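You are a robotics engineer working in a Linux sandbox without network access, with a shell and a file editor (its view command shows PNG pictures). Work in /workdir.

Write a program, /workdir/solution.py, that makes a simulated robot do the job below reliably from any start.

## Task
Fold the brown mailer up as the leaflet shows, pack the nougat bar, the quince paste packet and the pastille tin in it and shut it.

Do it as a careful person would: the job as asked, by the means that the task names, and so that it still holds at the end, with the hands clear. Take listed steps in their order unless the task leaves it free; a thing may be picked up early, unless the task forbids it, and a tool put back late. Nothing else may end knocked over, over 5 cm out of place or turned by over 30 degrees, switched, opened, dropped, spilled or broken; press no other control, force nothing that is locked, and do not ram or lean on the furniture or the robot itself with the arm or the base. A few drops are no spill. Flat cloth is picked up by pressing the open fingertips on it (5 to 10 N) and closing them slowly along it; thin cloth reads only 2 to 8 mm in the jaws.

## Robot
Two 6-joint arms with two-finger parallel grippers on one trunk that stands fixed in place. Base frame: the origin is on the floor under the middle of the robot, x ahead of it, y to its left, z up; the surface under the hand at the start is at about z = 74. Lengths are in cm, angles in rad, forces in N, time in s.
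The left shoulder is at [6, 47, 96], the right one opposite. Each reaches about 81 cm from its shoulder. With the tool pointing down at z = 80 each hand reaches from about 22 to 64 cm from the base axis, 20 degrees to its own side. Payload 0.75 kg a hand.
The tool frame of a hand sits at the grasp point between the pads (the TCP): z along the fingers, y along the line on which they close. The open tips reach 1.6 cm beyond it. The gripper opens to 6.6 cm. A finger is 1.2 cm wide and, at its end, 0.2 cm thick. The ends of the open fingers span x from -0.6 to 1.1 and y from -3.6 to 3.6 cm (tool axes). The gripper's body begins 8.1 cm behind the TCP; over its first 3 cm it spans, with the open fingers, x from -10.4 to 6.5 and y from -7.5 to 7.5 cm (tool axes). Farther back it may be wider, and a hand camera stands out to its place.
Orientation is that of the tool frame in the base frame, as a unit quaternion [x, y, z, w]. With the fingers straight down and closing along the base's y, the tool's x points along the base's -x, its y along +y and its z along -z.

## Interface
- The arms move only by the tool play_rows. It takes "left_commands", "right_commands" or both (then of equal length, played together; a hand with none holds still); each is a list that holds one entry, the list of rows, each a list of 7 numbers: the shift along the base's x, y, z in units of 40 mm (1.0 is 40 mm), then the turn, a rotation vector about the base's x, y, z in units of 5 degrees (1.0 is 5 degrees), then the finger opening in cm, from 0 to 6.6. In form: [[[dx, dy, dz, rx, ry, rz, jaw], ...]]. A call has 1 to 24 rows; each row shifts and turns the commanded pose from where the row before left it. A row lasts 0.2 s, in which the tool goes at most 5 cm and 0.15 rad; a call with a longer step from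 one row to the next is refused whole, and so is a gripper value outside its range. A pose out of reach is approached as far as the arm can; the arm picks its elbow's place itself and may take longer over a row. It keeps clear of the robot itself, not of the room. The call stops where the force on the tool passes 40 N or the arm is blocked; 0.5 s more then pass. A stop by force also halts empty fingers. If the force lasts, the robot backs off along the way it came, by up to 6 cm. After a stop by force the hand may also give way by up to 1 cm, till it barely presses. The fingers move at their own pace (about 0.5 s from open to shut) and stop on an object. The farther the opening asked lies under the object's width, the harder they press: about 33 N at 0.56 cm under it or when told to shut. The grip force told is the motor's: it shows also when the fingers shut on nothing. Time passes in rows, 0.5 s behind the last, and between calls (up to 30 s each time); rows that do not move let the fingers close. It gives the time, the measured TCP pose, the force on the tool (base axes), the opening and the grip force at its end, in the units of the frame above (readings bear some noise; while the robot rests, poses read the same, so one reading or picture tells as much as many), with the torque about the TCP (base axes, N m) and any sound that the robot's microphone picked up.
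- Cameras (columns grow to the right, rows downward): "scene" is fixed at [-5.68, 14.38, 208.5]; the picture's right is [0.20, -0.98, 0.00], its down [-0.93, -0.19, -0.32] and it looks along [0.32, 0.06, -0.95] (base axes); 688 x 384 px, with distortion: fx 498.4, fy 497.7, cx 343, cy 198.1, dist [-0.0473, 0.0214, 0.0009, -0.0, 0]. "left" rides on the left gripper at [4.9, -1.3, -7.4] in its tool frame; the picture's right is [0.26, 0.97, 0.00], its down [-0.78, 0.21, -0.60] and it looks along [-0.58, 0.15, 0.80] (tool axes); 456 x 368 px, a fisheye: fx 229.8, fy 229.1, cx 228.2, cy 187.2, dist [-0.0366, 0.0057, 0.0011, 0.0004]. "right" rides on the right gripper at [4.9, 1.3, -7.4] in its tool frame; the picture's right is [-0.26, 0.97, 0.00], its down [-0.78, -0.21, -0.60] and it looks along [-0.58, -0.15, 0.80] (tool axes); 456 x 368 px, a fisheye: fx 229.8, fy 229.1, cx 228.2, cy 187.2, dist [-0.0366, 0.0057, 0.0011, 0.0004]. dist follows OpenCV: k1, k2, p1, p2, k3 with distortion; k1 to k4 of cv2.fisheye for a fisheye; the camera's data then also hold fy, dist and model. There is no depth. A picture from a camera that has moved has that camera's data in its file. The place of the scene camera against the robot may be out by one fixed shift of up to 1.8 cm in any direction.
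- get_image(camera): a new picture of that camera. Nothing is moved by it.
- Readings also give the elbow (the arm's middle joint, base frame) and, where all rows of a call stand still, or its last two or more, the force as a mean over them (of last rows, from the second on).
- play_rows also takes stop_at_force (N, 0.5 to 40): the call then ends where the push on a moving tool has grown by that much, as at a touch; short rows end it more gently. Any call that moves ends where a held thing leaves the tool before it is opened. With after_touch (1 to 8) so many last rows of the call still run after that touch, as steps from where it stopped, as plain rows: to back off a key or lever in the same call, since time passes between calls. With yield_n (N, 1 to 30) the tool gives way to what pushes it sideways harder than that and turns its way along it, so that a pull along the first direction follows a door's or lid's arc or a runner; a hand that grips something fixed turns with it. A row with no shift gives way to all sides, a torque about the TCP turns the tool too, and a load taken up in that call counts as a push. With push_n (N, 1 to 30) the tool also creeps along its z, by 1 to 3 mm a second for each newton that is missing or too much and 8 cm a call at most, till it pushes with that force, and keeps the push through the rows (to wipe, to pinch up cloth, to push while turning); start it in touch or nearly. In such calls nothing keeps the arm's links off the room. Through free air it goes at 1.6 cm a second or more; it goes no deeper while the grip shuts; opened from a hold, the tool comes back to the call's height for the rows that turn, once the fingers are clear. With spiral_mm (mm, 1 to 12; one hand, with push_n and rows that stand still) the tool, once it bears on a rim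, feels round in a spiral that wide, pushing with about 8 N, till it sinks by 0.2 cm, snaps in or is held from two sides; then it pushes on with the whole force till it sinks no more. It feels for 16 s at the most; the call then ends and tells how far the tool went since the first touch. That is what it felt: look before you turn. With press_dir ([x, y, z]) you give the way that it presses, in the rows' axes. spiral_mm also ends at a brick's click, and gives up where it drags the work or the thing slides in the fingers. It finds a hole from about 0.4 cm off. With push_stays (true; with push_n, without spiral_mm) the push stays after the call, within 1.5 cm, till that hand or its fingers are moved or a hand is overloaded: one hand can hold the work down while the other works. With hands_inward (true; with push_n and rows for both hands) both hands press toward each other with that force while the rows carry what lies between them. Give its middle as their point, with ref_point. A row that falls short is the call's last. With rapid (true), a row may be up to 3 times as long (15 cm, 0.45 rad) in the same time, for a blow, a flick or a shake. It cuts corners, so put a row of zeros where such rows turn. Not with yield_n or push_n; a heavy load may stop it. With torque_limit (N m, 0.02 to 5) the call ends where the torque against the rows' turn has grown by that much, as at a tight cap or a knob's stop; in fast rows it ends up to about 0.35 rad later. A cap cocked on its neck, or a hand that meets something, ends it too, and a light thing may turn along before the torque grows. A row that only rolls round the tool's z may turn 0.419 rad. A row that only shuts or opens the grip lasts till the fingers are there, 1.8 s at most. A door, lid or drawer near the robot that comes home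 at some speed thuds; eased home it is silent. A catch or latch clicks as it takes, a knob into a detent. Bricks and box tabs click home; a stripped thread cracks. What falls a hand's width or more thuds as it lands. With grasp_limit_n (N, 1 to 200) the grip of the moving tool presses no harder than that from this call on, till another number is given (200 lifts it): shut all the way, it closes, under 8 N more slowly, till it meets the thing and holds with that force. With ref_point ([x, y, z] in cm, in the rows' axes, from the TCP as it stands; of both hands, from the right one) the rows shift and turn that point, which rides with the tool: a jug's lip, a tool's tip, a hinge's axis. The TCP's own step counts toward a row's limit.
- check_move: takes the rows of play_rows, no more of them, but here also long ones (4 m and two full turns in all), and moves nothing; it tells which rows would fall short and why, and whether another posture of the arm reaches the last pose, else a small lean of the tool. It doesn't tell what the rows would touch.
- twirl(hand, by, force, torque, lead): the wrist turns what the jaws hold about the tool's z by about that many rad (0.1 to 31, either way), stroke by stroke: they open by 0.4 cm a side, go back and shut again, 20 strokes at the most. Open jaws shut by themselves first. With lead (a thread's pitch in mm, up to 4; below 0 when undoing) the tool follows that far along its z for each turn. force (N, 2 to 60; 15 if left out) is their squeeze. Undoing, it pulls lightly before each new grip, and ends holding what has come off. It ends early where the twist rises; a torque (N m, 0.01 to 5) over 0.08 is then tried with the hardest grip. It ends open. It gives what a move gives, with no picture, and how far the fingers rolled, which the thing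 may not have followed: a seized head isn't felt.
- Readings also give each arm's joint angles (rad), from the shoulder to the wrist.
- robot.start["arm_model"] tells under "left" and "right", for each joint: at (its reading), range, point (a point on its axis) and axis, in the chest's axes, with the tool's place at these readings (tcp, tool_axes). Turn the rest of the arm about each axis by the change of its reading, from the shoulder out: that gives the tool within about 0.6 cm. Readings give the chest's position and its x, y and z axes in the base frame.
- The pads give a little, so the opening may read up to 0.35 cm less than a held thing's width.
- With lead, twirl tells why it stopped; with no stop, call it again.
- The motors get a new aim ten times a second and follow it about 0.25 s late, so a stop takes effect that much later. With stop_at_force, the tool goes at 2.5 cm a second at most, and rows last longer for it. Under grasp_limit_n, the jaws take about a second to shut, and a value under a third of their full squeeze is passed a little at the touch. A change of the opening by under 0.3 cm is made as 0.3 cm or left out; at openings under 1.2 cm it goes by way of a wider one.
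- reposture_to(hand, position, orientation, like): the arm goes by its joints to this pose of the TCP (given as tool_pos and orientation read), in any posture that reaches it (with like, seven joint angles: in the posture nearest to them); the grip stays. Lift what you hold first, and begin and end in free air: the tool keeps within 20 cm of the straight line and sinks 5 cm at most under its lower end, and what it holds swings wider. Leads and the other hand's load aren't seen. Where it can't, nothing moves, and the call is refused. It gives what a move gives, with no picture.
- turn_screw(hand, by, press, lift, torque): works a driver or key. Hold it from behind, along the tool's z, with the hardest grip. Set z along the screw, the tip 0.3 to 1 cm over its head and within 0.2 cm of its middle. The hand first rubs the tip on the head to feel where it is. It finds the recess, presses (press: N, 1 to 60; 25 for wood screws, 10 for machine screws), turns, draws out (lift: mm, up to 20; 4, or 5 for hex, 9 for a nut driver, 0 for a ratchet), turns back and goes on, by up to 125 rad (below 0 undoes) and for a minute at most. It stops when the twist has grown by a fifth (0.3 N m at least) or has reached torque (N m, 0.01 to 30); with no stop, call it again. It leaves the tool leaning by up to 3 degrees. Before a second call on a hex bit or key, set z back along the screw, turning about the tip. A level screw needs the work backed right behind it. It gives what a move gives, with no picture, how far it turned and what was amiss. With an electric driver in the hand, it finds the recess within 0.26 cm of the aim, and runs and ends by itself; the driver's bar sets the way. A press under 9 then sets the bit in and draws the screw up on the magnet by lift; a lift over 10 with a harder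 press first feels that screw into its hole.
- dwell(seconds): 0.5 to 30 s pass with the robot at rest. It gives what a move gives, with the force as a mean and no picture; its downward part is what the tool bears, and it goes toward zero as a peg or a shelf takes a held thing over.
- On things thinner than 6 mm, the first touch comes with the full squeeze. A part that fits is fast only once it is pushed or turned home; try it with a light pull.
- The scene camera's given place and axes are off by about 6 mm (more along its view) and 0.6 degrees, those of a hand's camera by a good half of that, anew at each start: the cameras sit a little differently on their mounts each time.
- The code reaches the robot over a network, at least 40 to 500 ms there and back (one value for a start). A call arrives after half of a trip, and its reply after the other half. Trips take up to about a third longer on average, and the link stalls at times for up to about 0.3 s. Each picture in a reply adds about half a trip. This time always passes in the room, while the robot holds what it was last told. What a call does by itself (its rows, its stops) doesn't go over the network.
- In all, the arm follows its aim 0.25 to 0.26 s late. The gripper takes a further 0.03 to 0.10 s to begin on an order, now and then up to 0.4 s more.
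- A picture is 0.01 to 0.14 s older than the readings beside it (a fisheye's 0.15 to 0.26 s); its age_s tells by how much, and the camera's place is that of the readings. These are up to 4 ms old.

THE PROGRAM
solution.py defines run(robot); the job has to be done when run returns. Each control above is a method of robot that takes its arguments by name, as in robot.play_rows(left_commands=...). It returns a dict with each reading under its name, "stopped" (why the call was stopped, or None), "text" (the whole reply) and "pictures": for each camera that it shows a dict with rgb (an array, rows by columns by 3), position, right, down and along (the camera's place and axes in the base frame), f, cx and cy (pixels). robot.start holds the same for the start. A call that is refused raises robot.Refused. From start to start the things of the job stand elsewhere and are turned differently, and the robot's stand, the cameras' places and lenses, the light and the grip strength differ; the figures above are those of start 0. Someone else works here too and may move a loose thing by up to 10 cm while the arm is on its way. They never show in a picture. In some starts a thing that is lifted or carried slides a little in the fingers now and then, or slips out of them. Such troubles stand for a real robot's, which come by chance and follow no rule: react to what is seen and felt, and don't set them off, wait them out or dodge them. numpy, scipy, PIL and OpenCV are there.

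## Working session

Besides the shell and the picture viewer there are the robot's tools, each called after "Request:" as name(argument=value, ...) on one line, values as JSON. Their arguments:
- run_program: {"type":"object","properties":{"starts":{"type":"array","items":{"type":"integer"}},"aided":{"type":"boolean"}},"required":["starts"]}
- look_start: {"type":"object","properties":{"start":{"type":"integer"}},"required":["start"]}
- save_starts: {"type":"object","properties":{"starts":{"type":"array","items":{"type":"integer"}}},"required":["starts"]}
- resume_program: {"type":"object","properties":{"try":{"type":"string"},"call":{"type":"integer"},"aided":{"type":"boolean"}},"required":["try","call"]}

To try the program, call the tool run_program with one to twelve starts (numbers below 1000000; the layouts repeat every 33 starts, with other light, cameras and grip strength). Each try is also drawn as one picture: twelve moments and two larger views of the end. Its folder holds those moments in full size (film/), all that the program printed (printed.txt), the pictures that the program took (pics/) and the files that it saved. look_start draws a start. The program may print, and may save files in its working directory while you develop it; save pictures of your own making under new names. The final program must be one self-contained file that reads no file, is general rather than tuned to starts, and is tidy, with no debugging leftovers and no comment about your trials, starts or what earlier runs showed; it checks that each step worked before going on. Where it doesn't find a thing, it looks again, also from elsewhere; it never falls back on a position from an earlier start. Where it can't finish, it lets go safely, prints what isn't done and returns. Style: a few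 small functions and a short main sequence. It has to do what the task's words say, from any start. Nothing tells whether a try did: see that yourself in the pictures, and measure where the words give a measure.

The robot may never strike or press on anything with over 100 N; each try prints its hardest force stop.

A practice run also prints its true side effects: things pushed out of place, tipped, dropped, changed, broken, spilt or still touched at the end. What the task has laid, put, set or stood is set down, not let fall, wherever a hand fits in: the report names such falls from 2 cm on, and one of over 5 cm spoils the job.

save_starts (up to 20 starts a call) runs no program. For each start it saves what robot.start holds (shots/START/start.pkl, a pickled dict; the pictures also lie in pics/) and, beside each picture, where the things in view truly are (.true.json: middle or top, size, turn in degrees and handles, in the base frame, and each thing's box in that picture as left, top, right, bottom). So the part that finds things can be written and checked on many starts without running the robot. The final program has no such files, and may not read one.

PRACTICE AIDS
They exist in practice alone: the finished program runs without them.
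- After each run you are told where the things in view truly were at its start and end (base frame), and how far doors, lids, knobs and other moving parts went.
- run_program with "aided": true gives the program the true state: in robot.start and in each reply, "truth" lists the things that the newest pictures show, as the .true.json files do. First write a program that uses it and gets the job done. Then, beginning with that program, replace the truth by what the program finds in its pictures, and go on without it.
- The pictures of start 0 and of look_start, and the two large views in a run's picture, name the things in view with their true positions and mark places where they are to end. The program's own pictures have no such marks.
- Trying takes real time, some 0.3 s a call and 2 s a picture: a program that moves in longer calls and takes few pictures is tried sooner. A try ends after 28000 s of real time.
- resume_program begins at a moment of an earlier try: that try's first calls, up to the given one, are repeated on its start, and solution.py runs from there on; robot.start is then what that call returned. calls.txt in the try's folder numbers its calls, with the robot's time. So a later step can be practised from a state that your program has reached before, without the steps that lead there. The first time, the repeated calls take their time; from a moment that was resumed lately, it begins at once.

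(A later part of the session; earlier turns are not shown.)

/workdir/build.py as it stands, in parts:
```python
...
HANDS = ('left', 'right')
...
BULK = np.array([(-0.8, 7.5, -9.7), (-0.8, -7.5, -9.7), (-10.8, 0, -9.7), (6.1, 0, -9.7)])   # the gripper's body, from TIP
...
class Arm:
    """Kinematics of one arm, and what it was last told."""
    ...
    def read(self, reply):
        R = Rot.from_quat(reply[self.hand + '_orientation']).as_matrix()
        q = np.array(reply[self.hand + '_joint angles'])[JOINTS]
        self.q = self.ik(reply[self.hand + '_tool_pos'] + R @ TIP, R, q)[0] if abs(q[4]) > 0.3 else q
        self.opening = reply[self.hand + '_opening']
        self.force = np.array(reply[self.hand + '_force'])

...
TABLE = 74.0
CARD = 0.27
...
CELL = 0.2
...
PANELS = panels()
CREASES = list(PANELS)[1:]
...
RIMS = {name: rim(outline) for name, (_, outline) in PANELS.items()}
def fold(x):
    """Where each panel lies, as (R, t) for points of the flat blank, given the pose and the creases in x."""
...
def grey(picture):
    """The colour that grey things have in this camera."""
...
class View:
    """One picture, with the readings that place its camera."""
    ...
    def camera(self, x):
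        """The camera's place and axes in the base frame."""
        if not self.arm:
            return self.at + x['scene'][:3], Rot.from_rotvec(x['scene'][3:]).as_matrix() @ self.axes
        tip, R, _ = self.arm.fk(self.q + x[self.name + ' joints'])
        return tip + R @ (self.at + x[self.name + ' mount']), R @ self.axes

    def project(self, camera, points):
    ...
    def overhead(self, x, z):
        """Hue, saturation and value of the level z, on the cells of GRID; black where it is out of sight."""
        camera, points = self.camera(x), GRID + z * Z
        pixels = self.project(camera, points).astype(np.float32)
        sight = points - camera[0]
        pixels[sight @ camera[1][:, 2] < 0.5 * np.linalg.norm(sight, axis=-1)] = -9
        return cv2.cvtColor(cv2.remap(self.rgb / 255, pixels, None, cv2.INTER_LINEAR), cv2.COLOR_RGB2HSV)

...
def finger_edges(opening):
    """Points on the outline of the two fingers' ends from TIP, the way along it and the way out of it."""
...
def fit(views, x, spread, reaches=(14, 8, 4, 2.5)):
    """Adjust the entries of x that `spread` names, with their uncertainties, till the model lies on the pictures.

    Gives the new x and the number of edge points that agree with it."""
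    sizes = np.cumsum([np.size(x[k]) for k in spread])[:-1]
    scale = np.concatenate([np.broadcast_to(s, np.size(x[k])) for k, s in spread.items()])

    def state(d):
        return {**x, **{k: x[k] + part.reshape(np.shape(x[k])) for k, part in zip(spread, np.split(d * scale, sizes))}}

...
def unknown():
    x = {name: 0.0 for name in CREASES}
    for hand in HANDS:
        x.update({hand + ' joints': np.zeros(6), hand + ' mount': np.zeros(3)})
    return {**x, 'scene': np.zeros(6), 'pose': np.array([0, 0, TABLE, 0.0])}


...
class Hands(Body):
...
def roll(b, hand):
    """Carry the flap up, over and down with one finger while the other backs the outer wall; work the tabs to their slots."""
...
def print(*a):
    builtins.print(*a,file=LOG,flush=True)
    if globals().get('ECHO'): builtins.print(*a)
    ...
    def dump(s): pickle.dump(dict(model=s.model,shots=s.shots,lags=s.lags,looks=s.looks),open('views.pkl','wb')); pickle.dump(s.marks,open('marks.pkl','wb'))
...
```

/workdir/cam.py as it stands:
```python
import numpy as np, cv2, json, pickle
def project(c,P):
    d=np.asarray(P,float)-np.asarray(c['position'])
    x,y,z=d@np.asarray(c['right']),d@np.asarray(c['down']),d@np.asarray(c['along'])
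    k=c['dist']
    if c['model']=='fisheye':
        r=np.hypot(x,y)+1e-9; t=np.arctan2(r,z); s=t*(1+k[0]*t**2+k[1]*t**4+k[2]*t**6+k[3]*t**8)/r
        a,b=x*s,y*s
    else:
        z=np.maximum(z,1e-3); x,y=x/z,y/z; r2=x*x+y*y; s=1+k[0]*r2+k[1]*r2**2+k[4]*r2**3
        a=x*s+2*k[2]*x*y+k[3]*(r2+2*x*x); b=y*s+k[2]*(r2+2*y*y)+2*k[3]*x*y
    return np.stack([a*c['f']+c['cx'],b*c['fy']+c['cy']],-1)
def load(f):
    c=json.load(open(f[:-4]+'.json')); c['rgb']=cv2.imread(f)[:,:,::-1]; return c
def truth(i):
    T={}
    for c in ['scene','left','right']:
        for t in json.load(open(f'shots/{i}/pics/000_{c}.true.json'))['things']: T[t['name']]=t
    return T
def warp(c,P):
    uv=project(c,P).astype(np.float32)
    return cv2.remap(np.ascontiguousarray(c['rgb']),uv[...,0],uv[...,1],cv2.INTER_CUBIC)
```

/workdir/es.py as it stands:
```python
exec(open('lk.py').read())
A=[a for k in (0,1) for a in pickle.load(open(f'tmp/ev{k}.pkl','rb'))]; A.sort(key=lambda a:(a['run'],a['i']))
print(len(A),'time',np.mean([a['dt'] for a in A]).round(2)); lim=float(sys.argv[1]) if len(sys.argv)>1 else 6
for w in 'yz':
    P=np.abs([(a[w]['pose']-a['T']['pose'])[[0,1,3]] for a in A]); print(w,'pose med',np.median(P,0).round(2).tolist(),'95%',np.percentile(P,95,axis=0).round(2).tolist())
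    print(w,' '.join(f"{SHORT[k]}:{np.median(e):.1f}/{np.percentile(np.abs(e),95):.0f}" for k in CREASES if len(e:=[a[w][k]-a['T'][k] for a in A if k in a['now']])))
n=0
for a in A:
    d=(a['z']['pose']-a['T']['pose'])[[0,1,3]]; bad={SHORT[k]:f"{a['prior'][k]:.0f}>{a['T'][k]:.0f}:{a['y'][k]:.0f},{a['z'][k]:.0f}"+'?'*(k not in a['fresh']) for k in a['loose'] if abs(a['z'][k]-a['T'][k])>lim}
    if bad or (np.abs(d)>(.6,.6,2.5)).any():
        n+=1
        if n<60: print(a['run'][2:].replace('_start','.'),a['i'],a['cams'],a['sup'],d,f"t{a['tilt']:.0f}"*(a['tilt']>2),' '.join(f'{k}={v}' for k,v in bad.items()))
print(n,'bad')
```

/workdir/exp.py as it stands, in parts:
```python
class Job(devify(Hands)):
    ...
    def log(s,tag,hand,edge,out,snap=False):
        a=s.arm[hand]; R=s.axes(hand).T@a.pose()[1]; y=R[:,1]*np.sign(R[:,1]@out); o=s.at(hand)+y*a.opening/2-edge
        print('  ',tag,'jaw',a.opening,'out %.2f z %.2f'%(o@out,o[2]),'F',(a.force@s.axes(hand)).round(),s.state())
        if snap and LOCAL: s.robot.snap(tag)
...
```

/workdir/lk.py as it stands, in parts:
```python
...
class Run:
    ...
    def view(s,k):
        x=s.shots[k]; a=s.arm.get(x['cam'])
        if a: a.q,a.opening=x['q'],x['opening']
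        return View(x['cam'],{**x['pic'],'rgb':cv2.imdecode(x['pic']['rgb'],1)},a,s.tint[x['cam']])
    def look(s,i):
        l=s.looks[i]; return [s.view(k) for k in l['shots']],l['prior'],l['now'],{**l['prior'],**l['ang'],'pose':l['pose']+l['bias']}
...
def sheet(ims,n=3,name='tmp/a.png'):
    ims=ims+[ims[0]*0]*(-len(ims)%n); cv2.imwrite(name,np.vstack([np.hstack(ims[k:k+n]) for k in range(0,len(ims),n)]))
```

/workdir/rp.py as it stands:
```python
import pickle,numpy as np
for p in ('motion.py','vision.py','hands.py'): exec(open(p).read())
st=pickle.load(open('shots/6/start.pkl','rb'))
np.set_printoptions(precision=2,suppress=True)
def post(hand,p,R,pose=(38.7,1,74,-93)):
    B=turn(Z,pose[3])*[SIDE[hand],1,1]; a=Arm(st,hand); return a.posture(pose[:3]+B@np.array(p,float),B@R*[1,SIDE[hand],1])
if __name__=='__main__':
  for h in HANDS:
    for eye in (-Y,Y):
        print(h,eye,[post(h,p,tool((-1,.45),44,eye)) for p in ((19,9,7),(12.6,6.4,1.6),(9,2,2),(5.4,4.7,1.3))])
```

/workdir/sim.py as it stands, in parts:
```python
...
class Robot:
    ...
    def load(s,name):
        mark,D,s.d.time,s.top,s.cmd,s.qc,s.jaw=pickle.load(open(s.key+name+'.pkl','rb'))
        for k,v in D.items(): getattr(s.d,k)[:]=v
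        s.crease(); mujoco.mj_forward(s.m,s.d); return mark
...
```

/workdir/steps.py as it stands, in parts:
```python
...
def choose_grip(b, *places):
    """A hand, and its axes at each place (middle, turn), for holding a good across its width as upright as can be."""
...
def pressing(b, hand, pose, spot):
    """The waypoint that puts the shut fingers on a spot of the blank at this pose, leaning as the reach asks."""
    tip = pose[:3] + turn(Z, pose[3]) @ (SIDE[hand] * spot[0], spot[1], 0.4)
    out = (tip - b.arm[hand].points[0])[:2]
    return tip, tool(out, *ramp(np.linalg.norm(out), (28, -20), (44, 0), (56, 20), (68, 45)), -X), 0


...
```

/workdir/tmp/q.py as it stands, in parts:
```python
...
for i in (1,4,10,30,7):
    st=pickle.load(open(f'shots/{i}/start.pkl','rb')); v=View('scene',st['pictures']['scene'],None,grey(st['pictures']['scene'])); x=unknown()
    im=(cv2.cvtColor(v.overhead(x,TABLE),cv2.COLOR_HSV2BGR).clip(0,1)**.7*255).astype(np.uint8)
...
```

```bash
cd /workdir; awk '/latch the left/{p=1} p' runs/042_start25/log.txt | cut -c1-130 | head -60; grep -h -E "^pressed" runs/042_*/log.txt | cut -c1-100; grep -h -i "click" runs/042_*/log.txt | cut -c1-100 | sort | uniq -c
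```

```text
-- latch the left wall 0 746
rolled 3.42 z3.0 l  Li=51 Lt=98 Lo=89
near 2.12 z3.3 l e [-0.7  0.1  0.2]  Li=65 Lt=97
wiped 2.26 z2.9 l e [-0.6 -0.   0.5] F [-5.  1. 19.]  Li=66 Lt=96
turned 1.4 z2.7 l e [-0.3  0.1  0.5] F [10. -7. 20.]  Li=102 Lt=78
off 3.18 z8.5 l e [ 0.3  0.2 -0.9]  Li=99 Lt=80
pressed 0.0 z6.4 l F [-1.  1. 21.]  Li=86 Lt=94
rolled 3.4 z2.7 l e [ 0.2 -0.  -0.4]  Li=86 Lt=93
near 1.18 z2.9 l  Li=87 Lt=93
wiped 1.0 z2.0 l e [-0.1 -0.2 -0.4]  Li=87 Lt=93
turned 1.54 z1.7 l e [-0.3 -0.3 -0.5]  Li=86 Lt=94
off 3.24 z8.4 l e [ 0.2  0.1 -0.9]  Li=87 Lt=92
pressed 0.0 z6.5 l F [ 2.  2. 24.]  Li=86 Lt=94
rolled 3.4 z2.7 l e [ 0.4  0.1 -0.4]  Li=86 Lt=93
near 1.26 z2.8 l  Li=87 Lt=93
wiped 0.92 z2.5 l F [-9.  6. 16.]  Li=88 Lt=93
turned 1.4 z2.4 l e [-0.4 -0.   0.2] F [11. -7. 18.]  Li=86 Lt=94
off 3.2 z8.4 l e [ 0.4  0.2 -0.9]  Li=87 Lt=92
pressed 0.0 z6.5 l F [ 3. -6. 22.]  Li=86 Lt=94
fault l  
  look 1721 [-0.04  0.1  -0.58]
out l  
latch the left wall: the tabs do not click
-- latch the left wall 1 886
steady 0.84 r F [-17.  10.  18.]  
  look 1044 [ 0.    0.17 -0.75]
rolled 3.4 z2.8 l e [ 0.4  0.2 -0.3] box[ 0.1  0.4 -0.8] Li=86 Lt=93
near 1.26 z3.0 l box[ 0.2  0.4 -0.8] Li=87 Lt=93
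wiped 0.9 z2.7 l F [-11.   5.  20.] box[ 0.3  0.4 -0.8] Li=87 Lt=93
turned 1.32 z2.6 l e [-0.6  0.   0.4] F [ 8. -7. 18.] box[ 0.3  0.4 -0.8] Li=86 Lt=94
off 3.2 z8.5 l e [ 0.4  0.3 -0.9] box[ 0.2  0.5 -0.8] Li=87 Lt=93
pressed 0.0 z6.5 l F [ 2. -2. 24.] box[0.2 0.5 0.2] Li=86 Lt=94
rolled 3.36 z2.7 l e [ 0.4  0.2 -0.4] box[0.2 0.5 0.2] Li=86 Lt=93
near 1.32 z2.9 l box[ 0.2  0.5 -0.8] Li=87 Lt=93
wiped 0.96 z2.4 l F [-12.   6.  16.] box[ 0.3  0.5 -0.8] Li=87 Lt=93
turned 1.4 z2.2 l e [-0.6 -0.1  0. ] F [ 4. -4. 15.] box[ 0.3  0.5 -0.8] Li=86 Lt=94
off 3.2 z8.4 l e [ 0.4  0.3 -0.9] box[ 0.3  0.5 -0.8] Li=87 Lt=93
pressed 0.0 z6.5 l F [ 5. -6. 25.] box[ 0.3  0.5 -0.8] Li=86 Lt=94
rolled 3.4 z2.7 l e [ 0.3  0.1 -0.4] box[ 0.3  0.5 -0.8] Li=86 Lt=93
near 1.32 z2.9 l box[ 0.3  0.5 -0.8] Li=87 Lt=93
wiped 0.92 z2.6 l F [-9.  5. 16.] box[ 0.3  0.5 -0.8] Li=87 Lt=93
turned 1.36 z2.5 l e [-0.6 -0.   0.3] F [ 8. -7. 18.] box[ 0.3  0.5 -0.8] Li=86 Lt=94
off 3.24 z8.4 l e [ 0.4  0.3 -1. ] box[0.3 0.5 0.2] Li=87 Lt=93
pressed 0.0 z6.6 l F [ 1. -1. 24.] box[0.3 0.5 0.2] Li=86 Lt=94
fault l box[0.3 0.5 0.2] 
  look 1710 [-0.    0.15 -0.98]
out l  
latch the left wall: the tabs do not click
-- latch the left wall 2 1036
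steady 0.84 r F [-17.  10.  20.]  
  look 1025 [0.03 0.19 0.04]
rolled 3.38 z2.7 l e [ 0.3  0.2 -0.4] box[ 0.1  0.4 -1. ] Li=86 Lt=93
near 1.26 z2.9 l box[0.1 0.4 0. ] Li=88 Lt=93
wiped 0.9 z2.6 l F [-12.   7.  21.] box[ 0.2  0.4 -1. ] Li=88 Lt=93
turned 1.4 z2.5 l e [-0.6  0.   0.3] F [ 7. -6. 18.] box[ 0.2  0.4 -1. ] Li=86 Lt=94
off 3.18 z8.4 l e [ 0.4  0.3 -0.9] box[0.2 0.5 0. ] Li=87 Lt=92
pressed 0.0 z6.5 l F [ 1. -3. 23.] box[0.2 0.5 0. ] Li=86 Lt=94
rolled 3.4 z2.6 l e [ 0.4  0.1 -0.4] box[0.2 0.5 0. ] Li=86 Lt=93
near 1.3 z2.9 l box[0.2 0.5 0. ] Li=87 Lt=93
wiped 0.98 z2.4 l F [-13.   5.  15.] box[ 0.3  0.5 -1. ] Li=87 Lt=93
pressed 0.0 z6.6 r F [ 1. -2. 22.]  Rt=94 Ri=86
pressed 0.0 z6.3 l F [-1. -1. 20.]  Lt=94 Li=86
pressed 0.0 z6.8 r e [0.3 0.  0.5] F [ 4. -4. 30.]  Rt=94 Ri=86
pressed 0.0 z6.4 r F [-3.  1. 19.]  Rt=92 Ri=88
pressed 0.0 z7.0 l e [ 0.1 -0.2  0.7] F [ 0. -3. 25.]  Li=76 Lt=44 Lo=48 Lfe=88
pressed 0.0 z6.3 l F [-2.  3. 17.]  Li=86 Lt=94
pressed 0.0 z6.6 r F [ 5. -5. 27.]  Rt=94 Ri=86
pressed 0.0 z6.4 r e [ 0.1 -0.5  0.1] F [ 3. -2. 23.] box[ 0.3 -0.4 -1. ] Rt=94 Ri=86
pressed 0.0 z6.4 l F [-0.  3. 20.]  Lt=94 Li=86
pressed 0.0 z6.7 r e [ 0.2 -0.2  0.4] F [ 5. -2. 26.]  Rt=94 Ri=86
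pressed 0.0 z6.4 r F [-3.  2. 18.]  Rt=92 Ri=88
pressed 0.0 z6.9 l e [-0.1 -0.3  0.6] F [ 3. -2. 25.]  Lo=54 Lfe=106 Lbe=107 Lt=44 Li=76
pressed 0.0 z6.3 l e [ 0.1 -0.4  0. ] F [-1.  4. 19.]  Lt=94 Li=86
pressed 0.0 z6.6 r F [ 6. -6. 29.]  Rt=94 Ri=86
pressed 0.0 z6.6 r F [ 3. -4. 24.]  Ro=40 Rfe=96 Rt=45 Rbe=95 Ri=78
pressed 0.0 z6.5 r F [-2.  1. 20.]  Rt=85 Ri=96
pressed 0.0 z6.3 l e [ 0.2 -0.4  0. ] F [ 3. -2. 23.] box[ 0.   0.4 -1.1] Li=86 Lt=94
pressed 0.0 z6.6 r F [-1.  1. 21.]  Rt=94 Ri=86
pressed 0.0 z6.5 l F [-2. -0. 22.] box[-0.   0.4 -0.3] Li=86 Lt=95
pressed 0.0 z6.8 r e [ 0.2 -0.2  0.5] F [10. -5. 33.]  Rt=94 Ri=86
pressed 0.0 z6.4 r F [ 0. -2. 18.]  Rt=89 Ri=90 Lw=14
pressed 0.0 z6.3 l F [ 3. -0. 22.]  Li=86 Lt=94
pressed 0.0 z6.6 r F [ 3. -6. 26.]  Rt=94 Ri=86
pressed 0.0 z6.3 r F [-1. -2. 18.]  Rt=94 Ri=87
pressed 0.0 z7.0 l e [-0.  -0.2  0.7] F [ 1. -1. 24.]  Li=76 Lt=44 Lbe=89 Lfe=90
pressed 0.0 z6.3 l F [ 1.  2. 20.]  Li=86 Lt=94
pressed 0.0 z6.5 r F [-0. -3. 23.]  Rt=95 Ri=86
pressed 0.0 z6.5 r F [ 5. -8. 25.]  Rt=94 Ri=86
pressed 0.0 z6.4 l F [-1.  1. 21.]  Li=86 Lt=94
pressed 0.0 z6.5 l F [ 2.  2. 24.]  Li=86 Lt=94
pressed 0.0 z6.5 l F [ 3. -6. 22.]  Li=86 Lt=94
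pressed 0.0 z6.5 l F [ 2. -2. 24.] box[0.2 0.5 0.2] Li=86 Lt=94
pressed 0.0 z6.5 l F [ 5. -6. 25.] box[ 0.3  0.5 -0.8] Li=86 Lt=94
pressed 0.0 z6.6 l F [ 1. -1. 24.] box[0.3 0.5 0.2] Li=86 Lt=94
pressed 0.0 z6.5 l F [ 1. -3. 23.] box[0.2 0.5 0. ] Li=86 Lt=94
pressed 0.0 z6.6 l F [ 2. -2. 23.] box[0.2 0.5 0. ] Li=86 Lt=94
pressed 0.0 z6.6 l e [ 0.2 -0.4  0.3] F [ 6. -8. 26.] box[0.2 0.5 0. ] Li=86 Lt=94
pressed 0.0 z6.7 r e [ 0.1 -0.2  0.4] F [ 0. -1. 22.]  Rt=94 Ri=86
pressed 0.0 z6.4 l F [ 3.  0. 22.]  Li=86 Lt=94
pressed 0.0 z6.8 r e [ 0.3 -0.2  0.5] F [ 7. -7. 30.]  Rt=94 Ri=86
pressed 0.0 z6.7 r e [ 0.2 -0.2  0.4] F [-4.  3. 21.]  Ri=86 Rt=94
pressed 0.0 z6.5 l F [-1.  1. 22.]  Lt=94 Li=86
pressed 0.0 z6.7 r e [ 0.2 -0.2  0.4] F [ 8. -6. 30.]  Ri=86 Rt=94
     21 TEXT ['heard: click, click']
      3 latch the left wall: the tabs do not click
```

```bash
cd /workdir; awk '$0 ~ /7[4-7][0-9]\.[0-9]/' runs/042_start25/calls.txt | head -30; awk '/raise the left/{p=1} /latch the left wall 1/{p=0} p' runs/042_start25/log.txt | cut -c1-130 | head -12;  awk '/latch the right/{p=1} /== left/{p=0} p' runs/042_start25/log.txt | cut -c1-130; python - <<'E'
import pickle
for s in (25,24):
    D=pickle.load(open(f'runs/042_start{s}/views.pkl','rb'))
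    T=D['shots'][-1]['truth']
    for k,v in T.items():
        if 'inner' in k or 'top' in k or 'tab' in k or k=='brown mailer': print(s,{a:b for a,b in v.items() if a!='box'})
E
```

```text
415 741.7 s play_rows
416 743.5 s play_rows
417 746.0 s play_rows
418 746.3 s get_image
419 746.7 s get_image
420 747.1 s get_image
421 750.2 s play_rows
422 752.1 s play_rows
423 754.8 s play_rows
424 761.0 s play_rows
425 762.7 s play_rows
426 762.9 s get_image
427 769.9 s dwell
428 771.3 s play_rows
429 772.5 s play_rows
430 774.4 s play_rows
431 777.2 s play_rows
432 778.6 s play_rows
-- raise the left wall 0 722
swung l e [ 0.3  0.2 -0.5]  Li=34 Lt=9 Lo=62
pushed l e [ 0.5  0.2 -0.5]  Li=20 Lt=1 Lo=90 Lbe=90 Lfe=90
  look 1064 [ 0.01  0.15 -0.3 ]
out l e [0.2 0.5 0.1]  Lo=43
-- latch the left wall 0 746
rolled 3.42 z3.0 l  Li=51 Lt=98 Lo=89
near 2.12 z3.3 l e [-0.7  0.1  0.2]  Li=65 Lt=97
wiped 2.26 z2.9 l e [-0.6 -0.   0.5] F [-5.  1. 19.]  Li=66 Lt=96
turned 1.4 z2.7 l e [-0.3  0.1  0.5] F [10. -7. 20.]  Li=102 Lt=78
off 3.18 z8.5 l e [ 0.3  0.2 -0.9]  Li=99 Lt=80
pressed 0.0 z6.4 l F [-1.  1. 21.]  Li=86 Lt=94
-- latch the right wall 0 554
  look 1612 [-0.01  0.08 -0.54]
front held r F [ 7. -6. 14.]  F=92
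  look 967 [-0.01  0.19 -0.62]
upright l  B=92 lid=-32 Lw=15
  look 1016 [-0.07  0.06 -0.88]
rolled 3.42 z3.0 r  Ro=88 Rt=78 Ri=76 F=89
near 1.24 z2.8 r  Rt=70 Ri=110
wiped 0.88 z2.7 r F [-6.  3. 23.]  Rt=72 Ri=109
TEXT ['heard: click, click']
turned 1.44 z2.6 r e [-0.2  0.2  0.4] F [14. -8. 20.]  Rt=80 Ri=101
off 3.22 z8.3 r e [ 0.4  0.3 -1.1]  Rt=78 Ri=101
pressed 0.0 z6.5 r F [ 5. -8. 25.]  Rt=94 Ri=86
  look 984 [-0.1   0.16 -0.13]
out r  
  look 1570 [-0.05  0.12 -0.97]
25 {'name': 'brown mailer', 'centre': [38.8, 1.0, 74.1], 'size': [18.6, 11.3, 0.3], 'yaw': -95.0, 'tilt': 0, 'foot_top_z': [74.0, 74.3]}
25 {'name': 'brown mailer right wall top', 'centre': [38.1, -7.9, 80.6], 'moves': 'turns', 'axis': [-1.0, 0.08, 0.0], 'pivot': [38.0, -8.3, 80.7], 'now': 93.3, 'shut_open': [90.0, 0.0]}
25 {'name': 'brown mailer right inner wall', 'centre': [38.1, -7.6, 77.4], 'handles': [[38.1, -7.5, 75.0]], 'moves': 'turns', 'axis': [-1.0, 0.08, 0.0], 'pivot': [38.1, -7.6, 80.6], 'now': 86.0, 'shut_open': [90.0, 0.0]}
25 {'name': 'brown mailer left inner wall', 'centre': [39.5, 9.7, 77.4], 'handles': [[39.5, 9.6, 75.0]], 'moves': 'turns', 'axis': [1.0, -0.08, 0.0], 'pivot': [39.5, 9.7, 80.6], 'now': 86.3, 'shut_open': [90.0, 0.0]}
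25 {'name': 'brown mailer left wall top', 'centre': [39.5, 10.0, 80.6], 'moves': 'turns', 'axis': [1.0, -0.08, 0.0], 'pivot': [39.5, 10.4, 80.7], 'now': 93.0, 'shut_open': [90.0, 0.0]}
24 {'name': 'brown mailer', 'centre': [34.5, -1.4, 74.1], 'size': [18.6, 11.3, 0.3], 'yaw': -94.0, 'tilt': 0, 'foot_top_z': [74.0, 74.3]}
24 {'name': 'brown mailer right wall top', 'centre': [33.8, -10.4, 80.6], 'moves': 'turns', 'axis': [-1.0, 0.08, 0.0], 'pivot': [33.8, -10.7, 80.7], 'now': 93.4, 'shut_open': [90.0, 0.0]}
24 {'name': 'brown mailer right inner wall', 'centre': [33.9, -10.0, 77.4], 'handles': [[33.9, -9.9, 75.0]], 'moves': 'turns', 'axis': [-1.0, 0.08, 0.0], 'pivot': [33.9, -10.0, 80.6], 'now': 85.9, 'shut_open': [90.0, 0.0]}
24 {'name': 'brown mailer left inner wall', 'centre': [35.2, 7.3, 77.4], 'handles': [[35.2, 7.2, 75.0]], 'moves': 'turns', 'axis': [1.0, -0.08, 0.0], 'pivot': [35.2, 7.3, 80.6], 'now': 86.6, 'shut_open': [90.0, 0.0]}
24 {'name': 'brown mailer left wall top', 'centre': [35.2, 7.6, 80.6], 'moves': 'turns', 'axis': [1.0, -0.08, 0.0], 'pivot': [35.2, 8.0, 80.6], 'now': 92.8, 'shut_open': [90.0, 0.0]}
```

```bash
cd /workdir; cat > look1.py <<'E'
BORDERS = {name: np.vstack([np.linspace((*a, CARD / 2), (*b, CARD / 2), 1 + int(np.linalg.norm(b - a) / 4), False)
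                            for a, b in zip(outline, np.roll(outline, -1, 0))]) for name, (_, outline) in PANELS.items()}
CUTS = {name: points[normals @ normals[0] < 0.9] + (0, 0, CARD / 2) for name, (points, normals) in RIMS.items()}


class Evidence:
    """What speaks for card in each pixel of a view, in square cm, and what for a cut edge."""

    def __init__(self, view, x):
        self.view, self.camera = view, view.camera(x)
        hue, shade = cv2.cvtColor(view.rgb, cv2.COLOR_RGB2HSV)[..., 0], np.log(view.light + 15)
        card = (view.warm > 0.07) & (view.warm < 0.3) & (view.light > 20) & (np.abs(hue - 34) < 9)
        bare = (np.abs(view.warm) < 0.06) * np.clip((view.light / np.median(view.light[card]) - 0.65) / 0.3, 0, 1)
        if view.arm:                        # the fingers hide what they like
            points, along, _ = finger_edges(view.opening)
            for k in (7, 32):
                corners = points[[k, k + 9, k + 9, k]] + along[[k, k + 9, k + 9, k]] * [[-0.3], [-0.3], [8], [8]]
                cv2.fillPoly(bare, [np.int32(view.project((view.at + x[view.name + ' mount'], view.axes), corners))], 0)
        self.card = (1.1 * card - 0.1 - 0.7 * bare) * (np.linalg.norm(x['pose'][:3] - self.camera[0]) / view.data['f']) ** 2
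        contrast = np.minimum(np.abs(shade - cv2.GaussianBlur(shade, (0, 0), 2)) / 0.04, 1)
        self.edge = cv2.GaussianBlur(contrast * card * bool(view.arm), (0, 0), 1.4)

    def match(self, outlines, edges):
        mask = np.zeros(self.card.shape, np.uint8)
        pixels = np.clip(self.view.project(self.camera, np.vstack([*outlines, edges])), -900, 1500).astype(np.float32)
        *outlines, edges = np.split(pixels, np.cumsum([len(o) for o in outlines]))
        for outline in outlines:
            cv2.fillPoly(mask, [np.int32(outline * 16)], 1, cv2.LINE_4, 4)
        return cv2.mean(self.card, mask)[0] * cv2.countNonZero(mask) + 1.5 * cv2.remap(self.edge, edges[None], None, cv2.INTER_LINEAR).sum()


def climb(score, x, moves, sizes):
    """Pattern search: make each of the moves, in shrinking sizes, for as long as that raises the score."""
    best = score(x)
    for size in sizes:
        for _ in range(6):
            before = best
            for move in moves:
                for sign in (size, -size):
                    y = {**x, **{k: x[k] + sign * np.array(d) for k, d in move.items()}}
                    if (value := score(y)) > best:
                        x, best = y, value
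                        break
            if best < before + 1:
                break
    return x


SLIDES = [{'pose': d} for d in ((1, 0, 0, 0), (0, 1, 0, 0), (0, 0, 0, 4), (0, 0.5, 0, -4), (0, 0.5, 0, 4))]


def locate(views, x, now):
    """The mailer's pose and creases, which were x before a step and should be `now` after it."""
    evidence = [Evidence(v, x) for v in views]
    fast = [k for h in HANDS if x[h + ' top'] > 45 for k in CREASES if k in ('front', 'back') or h in k and 'wing' not in k]
    loose = [k for k in CREASES if k in now or abs(x[k]) > 30 and k not in fast]
    bends = [{k: 8} for k in loose] + [{'back': 8, 'lid': -12}] * ('back' in loose and 'lid' in loose)

    def score(y):
        place = fold(y)
        outlines = [BORDERS[k] @ R.T + t for k, (R, t) in place.items()]
        edges = np.vstack([y['pose'][:3]] + [CUTS[k] @ place[k][0].T + place[k][1] for k in loose if 'ear' in k])
        odd = sum(min(abs(y[k] - x[k]), abs(y[k] - now.get(k, x[k]))) for k in loose)
        return sum(e.match(outlines, edges) for e in evidence) - ODD * odd

    y = max((climb(score, y, SLIDES, (4, 2, 1, 0.4)) for y in [{**x, **now}] + [x] * bool(now)), key=score)
    y = climb(score, y, SLIDES + bends, (1, 0.4))
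    for k in sorted(now, key=CREASES.index):
        y = max(({**y, k: a} for a in [y[k], now[k], *np.arange(min(x[k], now[k]) - 20, max(x[k], now[k]) + 20, 4)]), key=score)
    y = climb(score, y, SLIDES + bends, (1, 0.4, 0.2))
    z, support = fit(views, y, {'pose': [0.4, 0.4, 0.001, 1.5], **dict.fromkeys(loose, 2.0)}, (6, 4, 2.5))
    return y, z, support, loose
ODD=0.15
E
cat > ev.py <<'E'
"""python ev.py PART NPARTS: run locate through the recorded looks, each from the creases that the last one gave"""
exec(open('lk.py').read()); exec(open('look1.py').read())
out=[]; part,n=map(int,sys.argv[1:3]); pat=sys.argv[3] if len(sys.argv)>3 else '04[12]_*'
for name in sorted(p.split('/')[1] for p in glob.glob(f'runs/{pat}/views.pkl'))[part::n]:
    r=Run(name); mine={}
    for i,l in enumerate(r.looks):
        V,prior,now,T=r.look(i)
        for h in HANDS:
            if prior[h+' top']>60 and mine[h+' top']<45: mine.update({'front': 89, 'back': 89, **{f'{h} {n}': 90 for n in ('front ear', 'back ear', 'outer', 'top', 'inner')}})
        prior={**prior,**mine}
        t=time.time(); y,z,sup,loose=locate(V,prior,now); mine={k:z[k] for k in CREASES}
        out.append(dict(run=name,i=i,prior=prior,now=now,T=T,y=y,z=z,sup=sup,dt=time.time()-t,loose=loose,tilt=r.shots[l['shots'][0]]['truth']['brown mailer']['tilt'],cams=''.join(v.name[0] for v in V),fresh=r.shots[l['shots'][0]]['fresh']))
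pickle.dump(out,open(f'tmp/ev{part}.pkl','wb'))
E
export OMP_NUM_THREADS=1 OPENBLAS_NUM_THREADS=1; time (python ev.py 0 2 & python ev.py 1 2; wait); python es.py
```

```text
721 time 0.34
y pose med [0.09, 0.08, 0.32] 95% [0.53, 0.33, 1.21]
y F:-2.1/11 B:0.4/6 lid:0.3/4 tuck:-0.4/4 Ro:1.6/3 Lo:2.0/3 Ri:-0.1/4 Li:-2.5/5 Rfe:1.9/5 Lfe:1.7/14 Rbe:-1.6/18 Lbe:0.7/2 Rw:-0.5/4 Lw:-0.1/3
z pose med [0.05, 0.07, 0.29] 95% [0.16, 0.27, 0.87]
z F:-1.2/11 B:-0.4/5 lid:0.6/3 tuck:-0.9/3 Ro:1.5/3 Lo:2.1/3 Ri:-0.7/4 Li:-1.8/5 Rfe:1.3/5 Lfe:1.3/13 Rbe:-1.4/18 Lbe:0.4/2 Rw:-0.5/3 Lw:-0.1/2
1.12 13 slr 172 [  48.   127.8 -230.5] t178 F=0>0:64,64?
1.13 12 slr 728 [-0.1 -0.2  0.4]  F=0>15:0,0?
1.13 13 slr 726 [ 0.  -0.1  0.3]  F=0>14:7,7?
1.13 14 slr 729 [-0.1 -0.1  0.3]  F=7>14:8,8?
1.13 15 slr 709 [-0.1 -0.1  0.2]  F=8>14:8,8?
1.14 11 slr 0 [  -7.3   16.  -161. ] t6 F=0>0:54,54?
1.15 14 slr 1141 [ 0.  -0.1  0.3]  Lfe=0>-39:-3,-2
1.15 18 slr 1322 [ 0.1  0.  -0.2]  F=81>81:74,75? Rfe=-34>-40:-31,-32
1.2 15 slr 33 [ 84.7  52.7 -67.2] t27 F=0>0:40,40?
1.3 15 slr 725 [-0.   0.1  0.2]  Lfe=3>-0:11,11
1.3 16 slr 738 [-0.  -0.   0.1]  Lfe=11>-0:7,7
1.5 18 slr 421 [ 0.  -0.  -0.1] t4 F=5>21:10,10?
1.5 19 slr 425 [-0.  -0.   0.3] t3 F=10>20:15,13? Lfe=0>1:14,13
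1.5 20 slr 422 [-0.1  0.  -0.3] t3 F=13>20:13,13? Lfe=13>1:18,18
1.5 21 slr 427 [-0.1 -0.   0.4]  F=13>20:13,12? Lfe=18>1:15,14
1.6 17 slr 501 [ 0.3 -0.2 -0.2] t3 F=0>14:8,7
1.8 13 slr 718 [-0.   0.1  0.3]  F=9>15:7,8?
2.17 12 slr 725 [-0.1  0.  -0.3]  F=0>13:3,4?
2.17 25 sr 907 [-0.1  0.  -0.4]  lid=-40>-33:-40,-39
2.19 35 sl 847 [-0.   0.   0.1]  Lfe=80>90:83,83? Lbe=84>90:84,84?
2.20 22 sr 879 [ 0.  -0.1  0.1]  B=61>92:99,98 lid=-43>-30:-42,-42
2.20 29 sl 859 [0.1 0.2 0.4]  Lfe=79>90:82,82?
2.21 29 sl 829 [0.  0.2 0.1]  Lfe=79>90:84,84?
2.22 24 sl 931 [-0.1  0.3 -0.3]  Rbe=91>88:97,97
2.23 24 sr 919 [ 0.  -0.1 -0. ]  Rfe=-15>90:83,84
2.23 28 sr 1010 [-0.1 -0.1 -0.3]  Rfe=90>90:83,83?
2.23 33 sl 858 [ 0.1  0.1 -0.4]  Lfe=82>90:83,83? Lbe=84>90:84,84?
2.24 21 sl 970 [ 0.1  0.1 -0.2]  Rfe=81>88:81,81 Rbe=93>89:96,96
2.24 22 sr 862 [ 0.  -0.2 -0.1]  lid=-41>-28:-37,-38
2.24 27 sl 794 [ 0.1  0.  -0.2]  Lfe=80>90:82,82?
2.24 32 s 286 [ 1.4 -0.  -1.6]  
2.24 33 s 336 [ 1.5  0.1 -1. ]  
2.25 21 sr 881 [-0.1  0.1 -0.7]  Rbe=0>91:74,74
2.25 24 sr 872 [-0.1  0.1 -0.2]  Rbe=89>91:73,73
2.25 38 sl 878 [-0.   0.2 -0.2]  Lfe=85>90:83,84?
2.25 39 slr 1111 [-0.   0.1 -0.3]  Lo=45>90:117,118 Lfe=84>90:103,103 Lbe=85>90:98,98
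2.27 21 sr 975 [0.1 0.2 0.2]  Ri=18>20:28,28
2.27 23 sl 965 [ 0.1 -0.   0.8]  Rbe=88>87:93,93
2.27 24 sr 802 [0.  0.1 0.8]  lid=-45>-30:-38,-38
2.27 31 sl 804 [0.  0.  0.7]  Lfe=80>90:82,82?
2.27 36 s 237 [ 0.8 -0.   0.8]  
2.28 17 sr 792 [-0.   0.1  0.7]  Rbe=0>90:70,70
2.28 18 slr 1031 [0.  0.1 0.2]  Rbe=70>90:81,81
2.28 19 sr 742 [0.  0.1 0.1]  Rbe=81>90:81,81
2.28 20 sr 776 [-0.   0.1 -0.2]  Rbe=81>90:74,74
2.28 23 sl 986 [0.1 0.2 0.1]  Rbe=91>90:96,96
2.28 35 s 257 [ 0.9  0.4 -3.7]  
2.28 36 s 367 [ 1.1  0.  -5. ]  
2.28 37 s 245 [2.3 0.  2.8]  
49 bad
real	2m32.468s
user	4m34.334s
sys	0m0.754s
```

```bash
cd /workdir; grep -h "out of reach" runs/04[12]_*/log.txt | grep TEXT | cut -c1-260 | sed 's/[0-9.]\+/N/g' | sort | uniq -c | sort -rn | head; head -30 runs/042_start16/log.txt | cut -c1-250; awk '/== pack/{p=1} p' runs/042_start21/log.txt | cut -c1-250 | head -12
```

```text
     36 TEXT ["right hand out of reach, approached as far as the arm can: row N (row N: the arm would meet the robot's body; short by N cm and N rad)"]
      6 TEXT ["left hand out of reach, approached as far as the arm can: row N (row N: the arm would meet the robot's body; short by N cm and N rad)"]
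      5 TEXT ["right hand out of reach, approached as far as the arm can: row N (row N: the arm can't take that pose from this posture; short by N cm and N rad)"]
== place 0 0
-- lay the blank out 0 0
calib [ 0.35 -0.48  0.   -0.38] [-1.13 -0.55  0.32  4.75 -1.64 -1.32] [-0.82 -0.47  0.52 -0.44  0.56 -3.52]
  good quince paste packet right [ 44.72 -15.71] 158 (array([ 44.7, -15.8]), 158, 0.2) [44.3, -15.2, 74.8] 159.0
gripped 4.42 r  
set True [48.3, -22.3, 74.8] [ 48.5  -23.    74.55] r e [ 0.3 -0.3  0.4]  
  look 595 [ 0.   -0.04  0.07]
  drag 1.08 {'left': (14, 0), 'right': (14, 0)} [  27.15    9.28   74.   -114.31]
TEXT ["right hand out of reach, approached as far as the arm can: row 2 (row 2: the arm would meet the robot's body; short by 0.4 cm and 0.0 rad)"]
  STOP out of reach
  look 381 [ 0.07 -0.03  0.17]
  drag 1.08 {'left': (14, 0), 'right': (14, 0)} [  27.23    9.29   74.   -114.21]
TEXT ["right hand out of reach, approached as far as the arm can: row 2 (row 2: the arm would meet the robot's body; short by 0.5 cm and 0.0 rad)"]
  STOP out of reach
  look 372 [0.03 0.07 0.25]
  drag 1.08 {'left': (14, 0), 'right': (14, 0)} [  27.18    9.29   74.   -114.12]
TEXT ["right hand out of reach, approached as far as the arm can: row 2 (row 2: the arm would meet the robot's body; short by 0.4 cm and 0.0 rad)"]
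  STOP out of reach
  look 384 [0.06 0.02 0.22]
  drag 1.08 {'left': (14, 0), 'right': (14, 0)} [  27.21    9.24   74.   -114.16]
TEXT ["right hand out of reach, approached as far as the arm can: row 2 (row 2: the arm would meet the robot's body; short by 0.4 cm and 0.0 rad)"]
  STOP out of reach
  look 388 [-0.02 -0.03  0.15]
  drag 1.08 {'left': (14, 0), 'right': (14, 0)} [  27.23    9.19   74.   -114.23]
TEXT ["right hand out of reach, approached as far as the arm can: row 2 (row 2: the arm would meet the robot's body; short by 0.4 cm and 0.0 rad)"]
  STOP out of reach
  look 386 [ 0.07 -0.01  0.09]
  drag 1.08 {'left': (14, 0), 'right': (14, 0)} [  27.23    8.72   74.   -114.29]
TEXT ["right hand out of reach, approached as far as the arm can: row 2 (row 2: the arm would meet the robot's body; short by 0.5 cm and 0.0 rad)"]
  STOP out of reach
== pack 395 602
  look 679 [-0.04  0.15 -0.1 ]
  good nougat bar left [25.04 48.82] 93 (array([25.18, 49.02]), 93, 0.2) [25.4, 48.2, 74.8] 92.0
TEXT ["left hand out of reach, approached as far as the arm can: row 6 (row 6: the arm would meet the robot's body; short by 0.3 cm and 0.0 rad)"]
  STOP out of reach
a move was stopped: out of reach
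  good nougat bar left [25.16 48.99] 93 (array([25.14, 49.02]), 93, 0.2) [25.4, 48.2, 74.8] 92.0
TEXT ["left hand out of reach, approached as far as the arm can: row 6 (row 6: the arm would meet the robot's body; short by 0.4 cm and 0.0 rad)"]
  STOP out of reach
a move was stopped: out of reach
  good nougat bar left [25.15 48.99] 93 (array([25.17, 49.02]), 93, 0.2) [25.4, 48.2, 74.8] 92.0
TEXT ["left hand out of reach, approached as far as the arm can: row 6 (row 6: the arm would meet the robot's body; short by 0.5 cm and 0.0 rad)"]
```

```bash
cd /workdir; for f in runs/04[12]_*/log.txt; do grep -H -B1 "meet the robot" $f | grep -v "^--$" | cut -c6-150 | head -2; done | grep -v TEXT; python - <<'E'
exec(open('rp.py').read().split("if __name__")[0]); exec(open('steps.py').read())
class B: pass
b=B(); b.arm={h:Arm(st,h) for h in HANDS}
tip,R,_=pressing(b,'right',np.array([27.15,9.28,74,-114.3]),(14,0)); print(tip,R.round(2),(tip+BULK@R.T).round(1),sep='\n')
hand,R,S=choose_grip(b,(np.array([25.1,49,74.45]),93),(np.array([33.5,-.5,74.8]),-90)); print(hand,R.round(2),(np.array([25.1,49,74.45])+BULK@R.T).round(1),sep='\n')
E
```

```text
041_start0/log.txt-ear r e [-0.1 -0.1 -0.4]  Rbe=165 B=51
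041_start11/log.txt-out r  F=14
041_start13/log.txt-out r e [0.4 0.  0.5]  F=15
041_start15/log.txt-ear r  Rbe=172 B=64
041_start3/log.txt-out r  F=14
041_start5/log.txt-out r e [0.  0.1 0.4] t4 Ri=14 F=21 Lo=-7
041_start8/log.txt-out r  F=15
042_start16/log.txt-  drag 1.08 {'left': (14, 0), 'right': (14, 0)} [  27.15    9.28   74.   -114.31]
042_start21/log.txt-  good nougat bar left [25.04 48.82] 93 (array([25.18, 49.02]), 93, 0.2) [25.4, 48.2, 74.8] 92.0
[21.39 -3.48 74.4 ]
[[-1.    0.    0.02]
 [ 0.    1.    0.06]
 [-0.02  0.06 -1.  ]]
[[ 22.    3.4  84.5]
 [ 22.  -11.5  83.7]
 [ 32.   -4.1  84.3]
 [ 15.1  -4.   84. ]]
left
[[-0.05  1.    0.  ]
 [ 1.    0.05  0.  ]
 [ 0.    0.   -1.  ]]
[[32.6 48.6 84.2]
 [17.7 47.8 84.2]
 [25.7 38.2 84.2]
 [24.8 55.1 84.2]]
```

```bash
cd /workdir; cat top.py | head -30; python - <<'E'
exec(open('lk.py').read())
from cam import truth
ims=[]
for i in (1,4,10,30,6,16):
    st=pickle.load(open(f'shots/{i}/start.pkl','rb')); T=truth(i); x=unknown()
    v=View('scene',st['pictures']['scene'],None,grey(st['pictures']['scene']))
    im=(255*np.clip(cv2.cvtColor(v.overhead(x,TABLE),cv2.COLOR_HSV2BGR),0,1)**.7).astype(np.uint8)
    im=np.ascontiguousarray(im.transpose(1,0,2)[::-1,::-1])
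    P=lambda p:(int((72-p[1])/CELL),int((86-p[0])/CELL))
    for a in range(10,90,10): cv2.line(im,P((a,72)),P((a,-64)),(0,255,0),1); cv2.putText(im,str(a),P((a,71)),0,.4,(0,0,255),1)
    for a in range(-60,80,20): cv2.line(im,P((6,a)),P((86,a)),(0,255,0),1); cv2.putText(im,str(a),P((7,a)),0,.4,(0,0,255),1)
    ims.append(im); print(i,{k:(t['centre'][:2],t['yaw']) for k,t in T.items() if 'yaw' in t and 'moves' not in t}, st['left_tool_pos'],st['right_tool_pos'])
sheet(ims,2)
E
```

```text
import sys,numpy as np,cv2
from cam import *
ims=[]
for i in map(int,sys.argv[1:]):
    c=load(f'shots/{i}/pics/000_scene.png')
    Y_,X_=np.meshgrid(np.arange(70,-70,-.3),np.arange(100,-10,-.3))
    im=warp(c,np.dstack([X_,Y_,0*X_+74]))[:,:,::-1].copy()
    for x in range(0,100,20):
        for y in range(-60,70,20): cv2.drawMarker(im,(int((70-y)/.3),int((100-x)/.3)),(0,0,255) if (x,y)!=(40,0) else (0,255,0),0,6)
    cv2.putText(im,str(i),(5,20),0,.7,(0,255,255),2); ims.append(im)
while len(ims)%3: ims.append(0*ims[0])
cv2.imwrite('tmp/a.png',np.vstack([np.hstack(ims[k:k+3]) for k in range(0,len(ims),3)]))Traceback (most recent call last):
  File "<stdin>", line 12, in <module>
KeyError: 'centre'
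```

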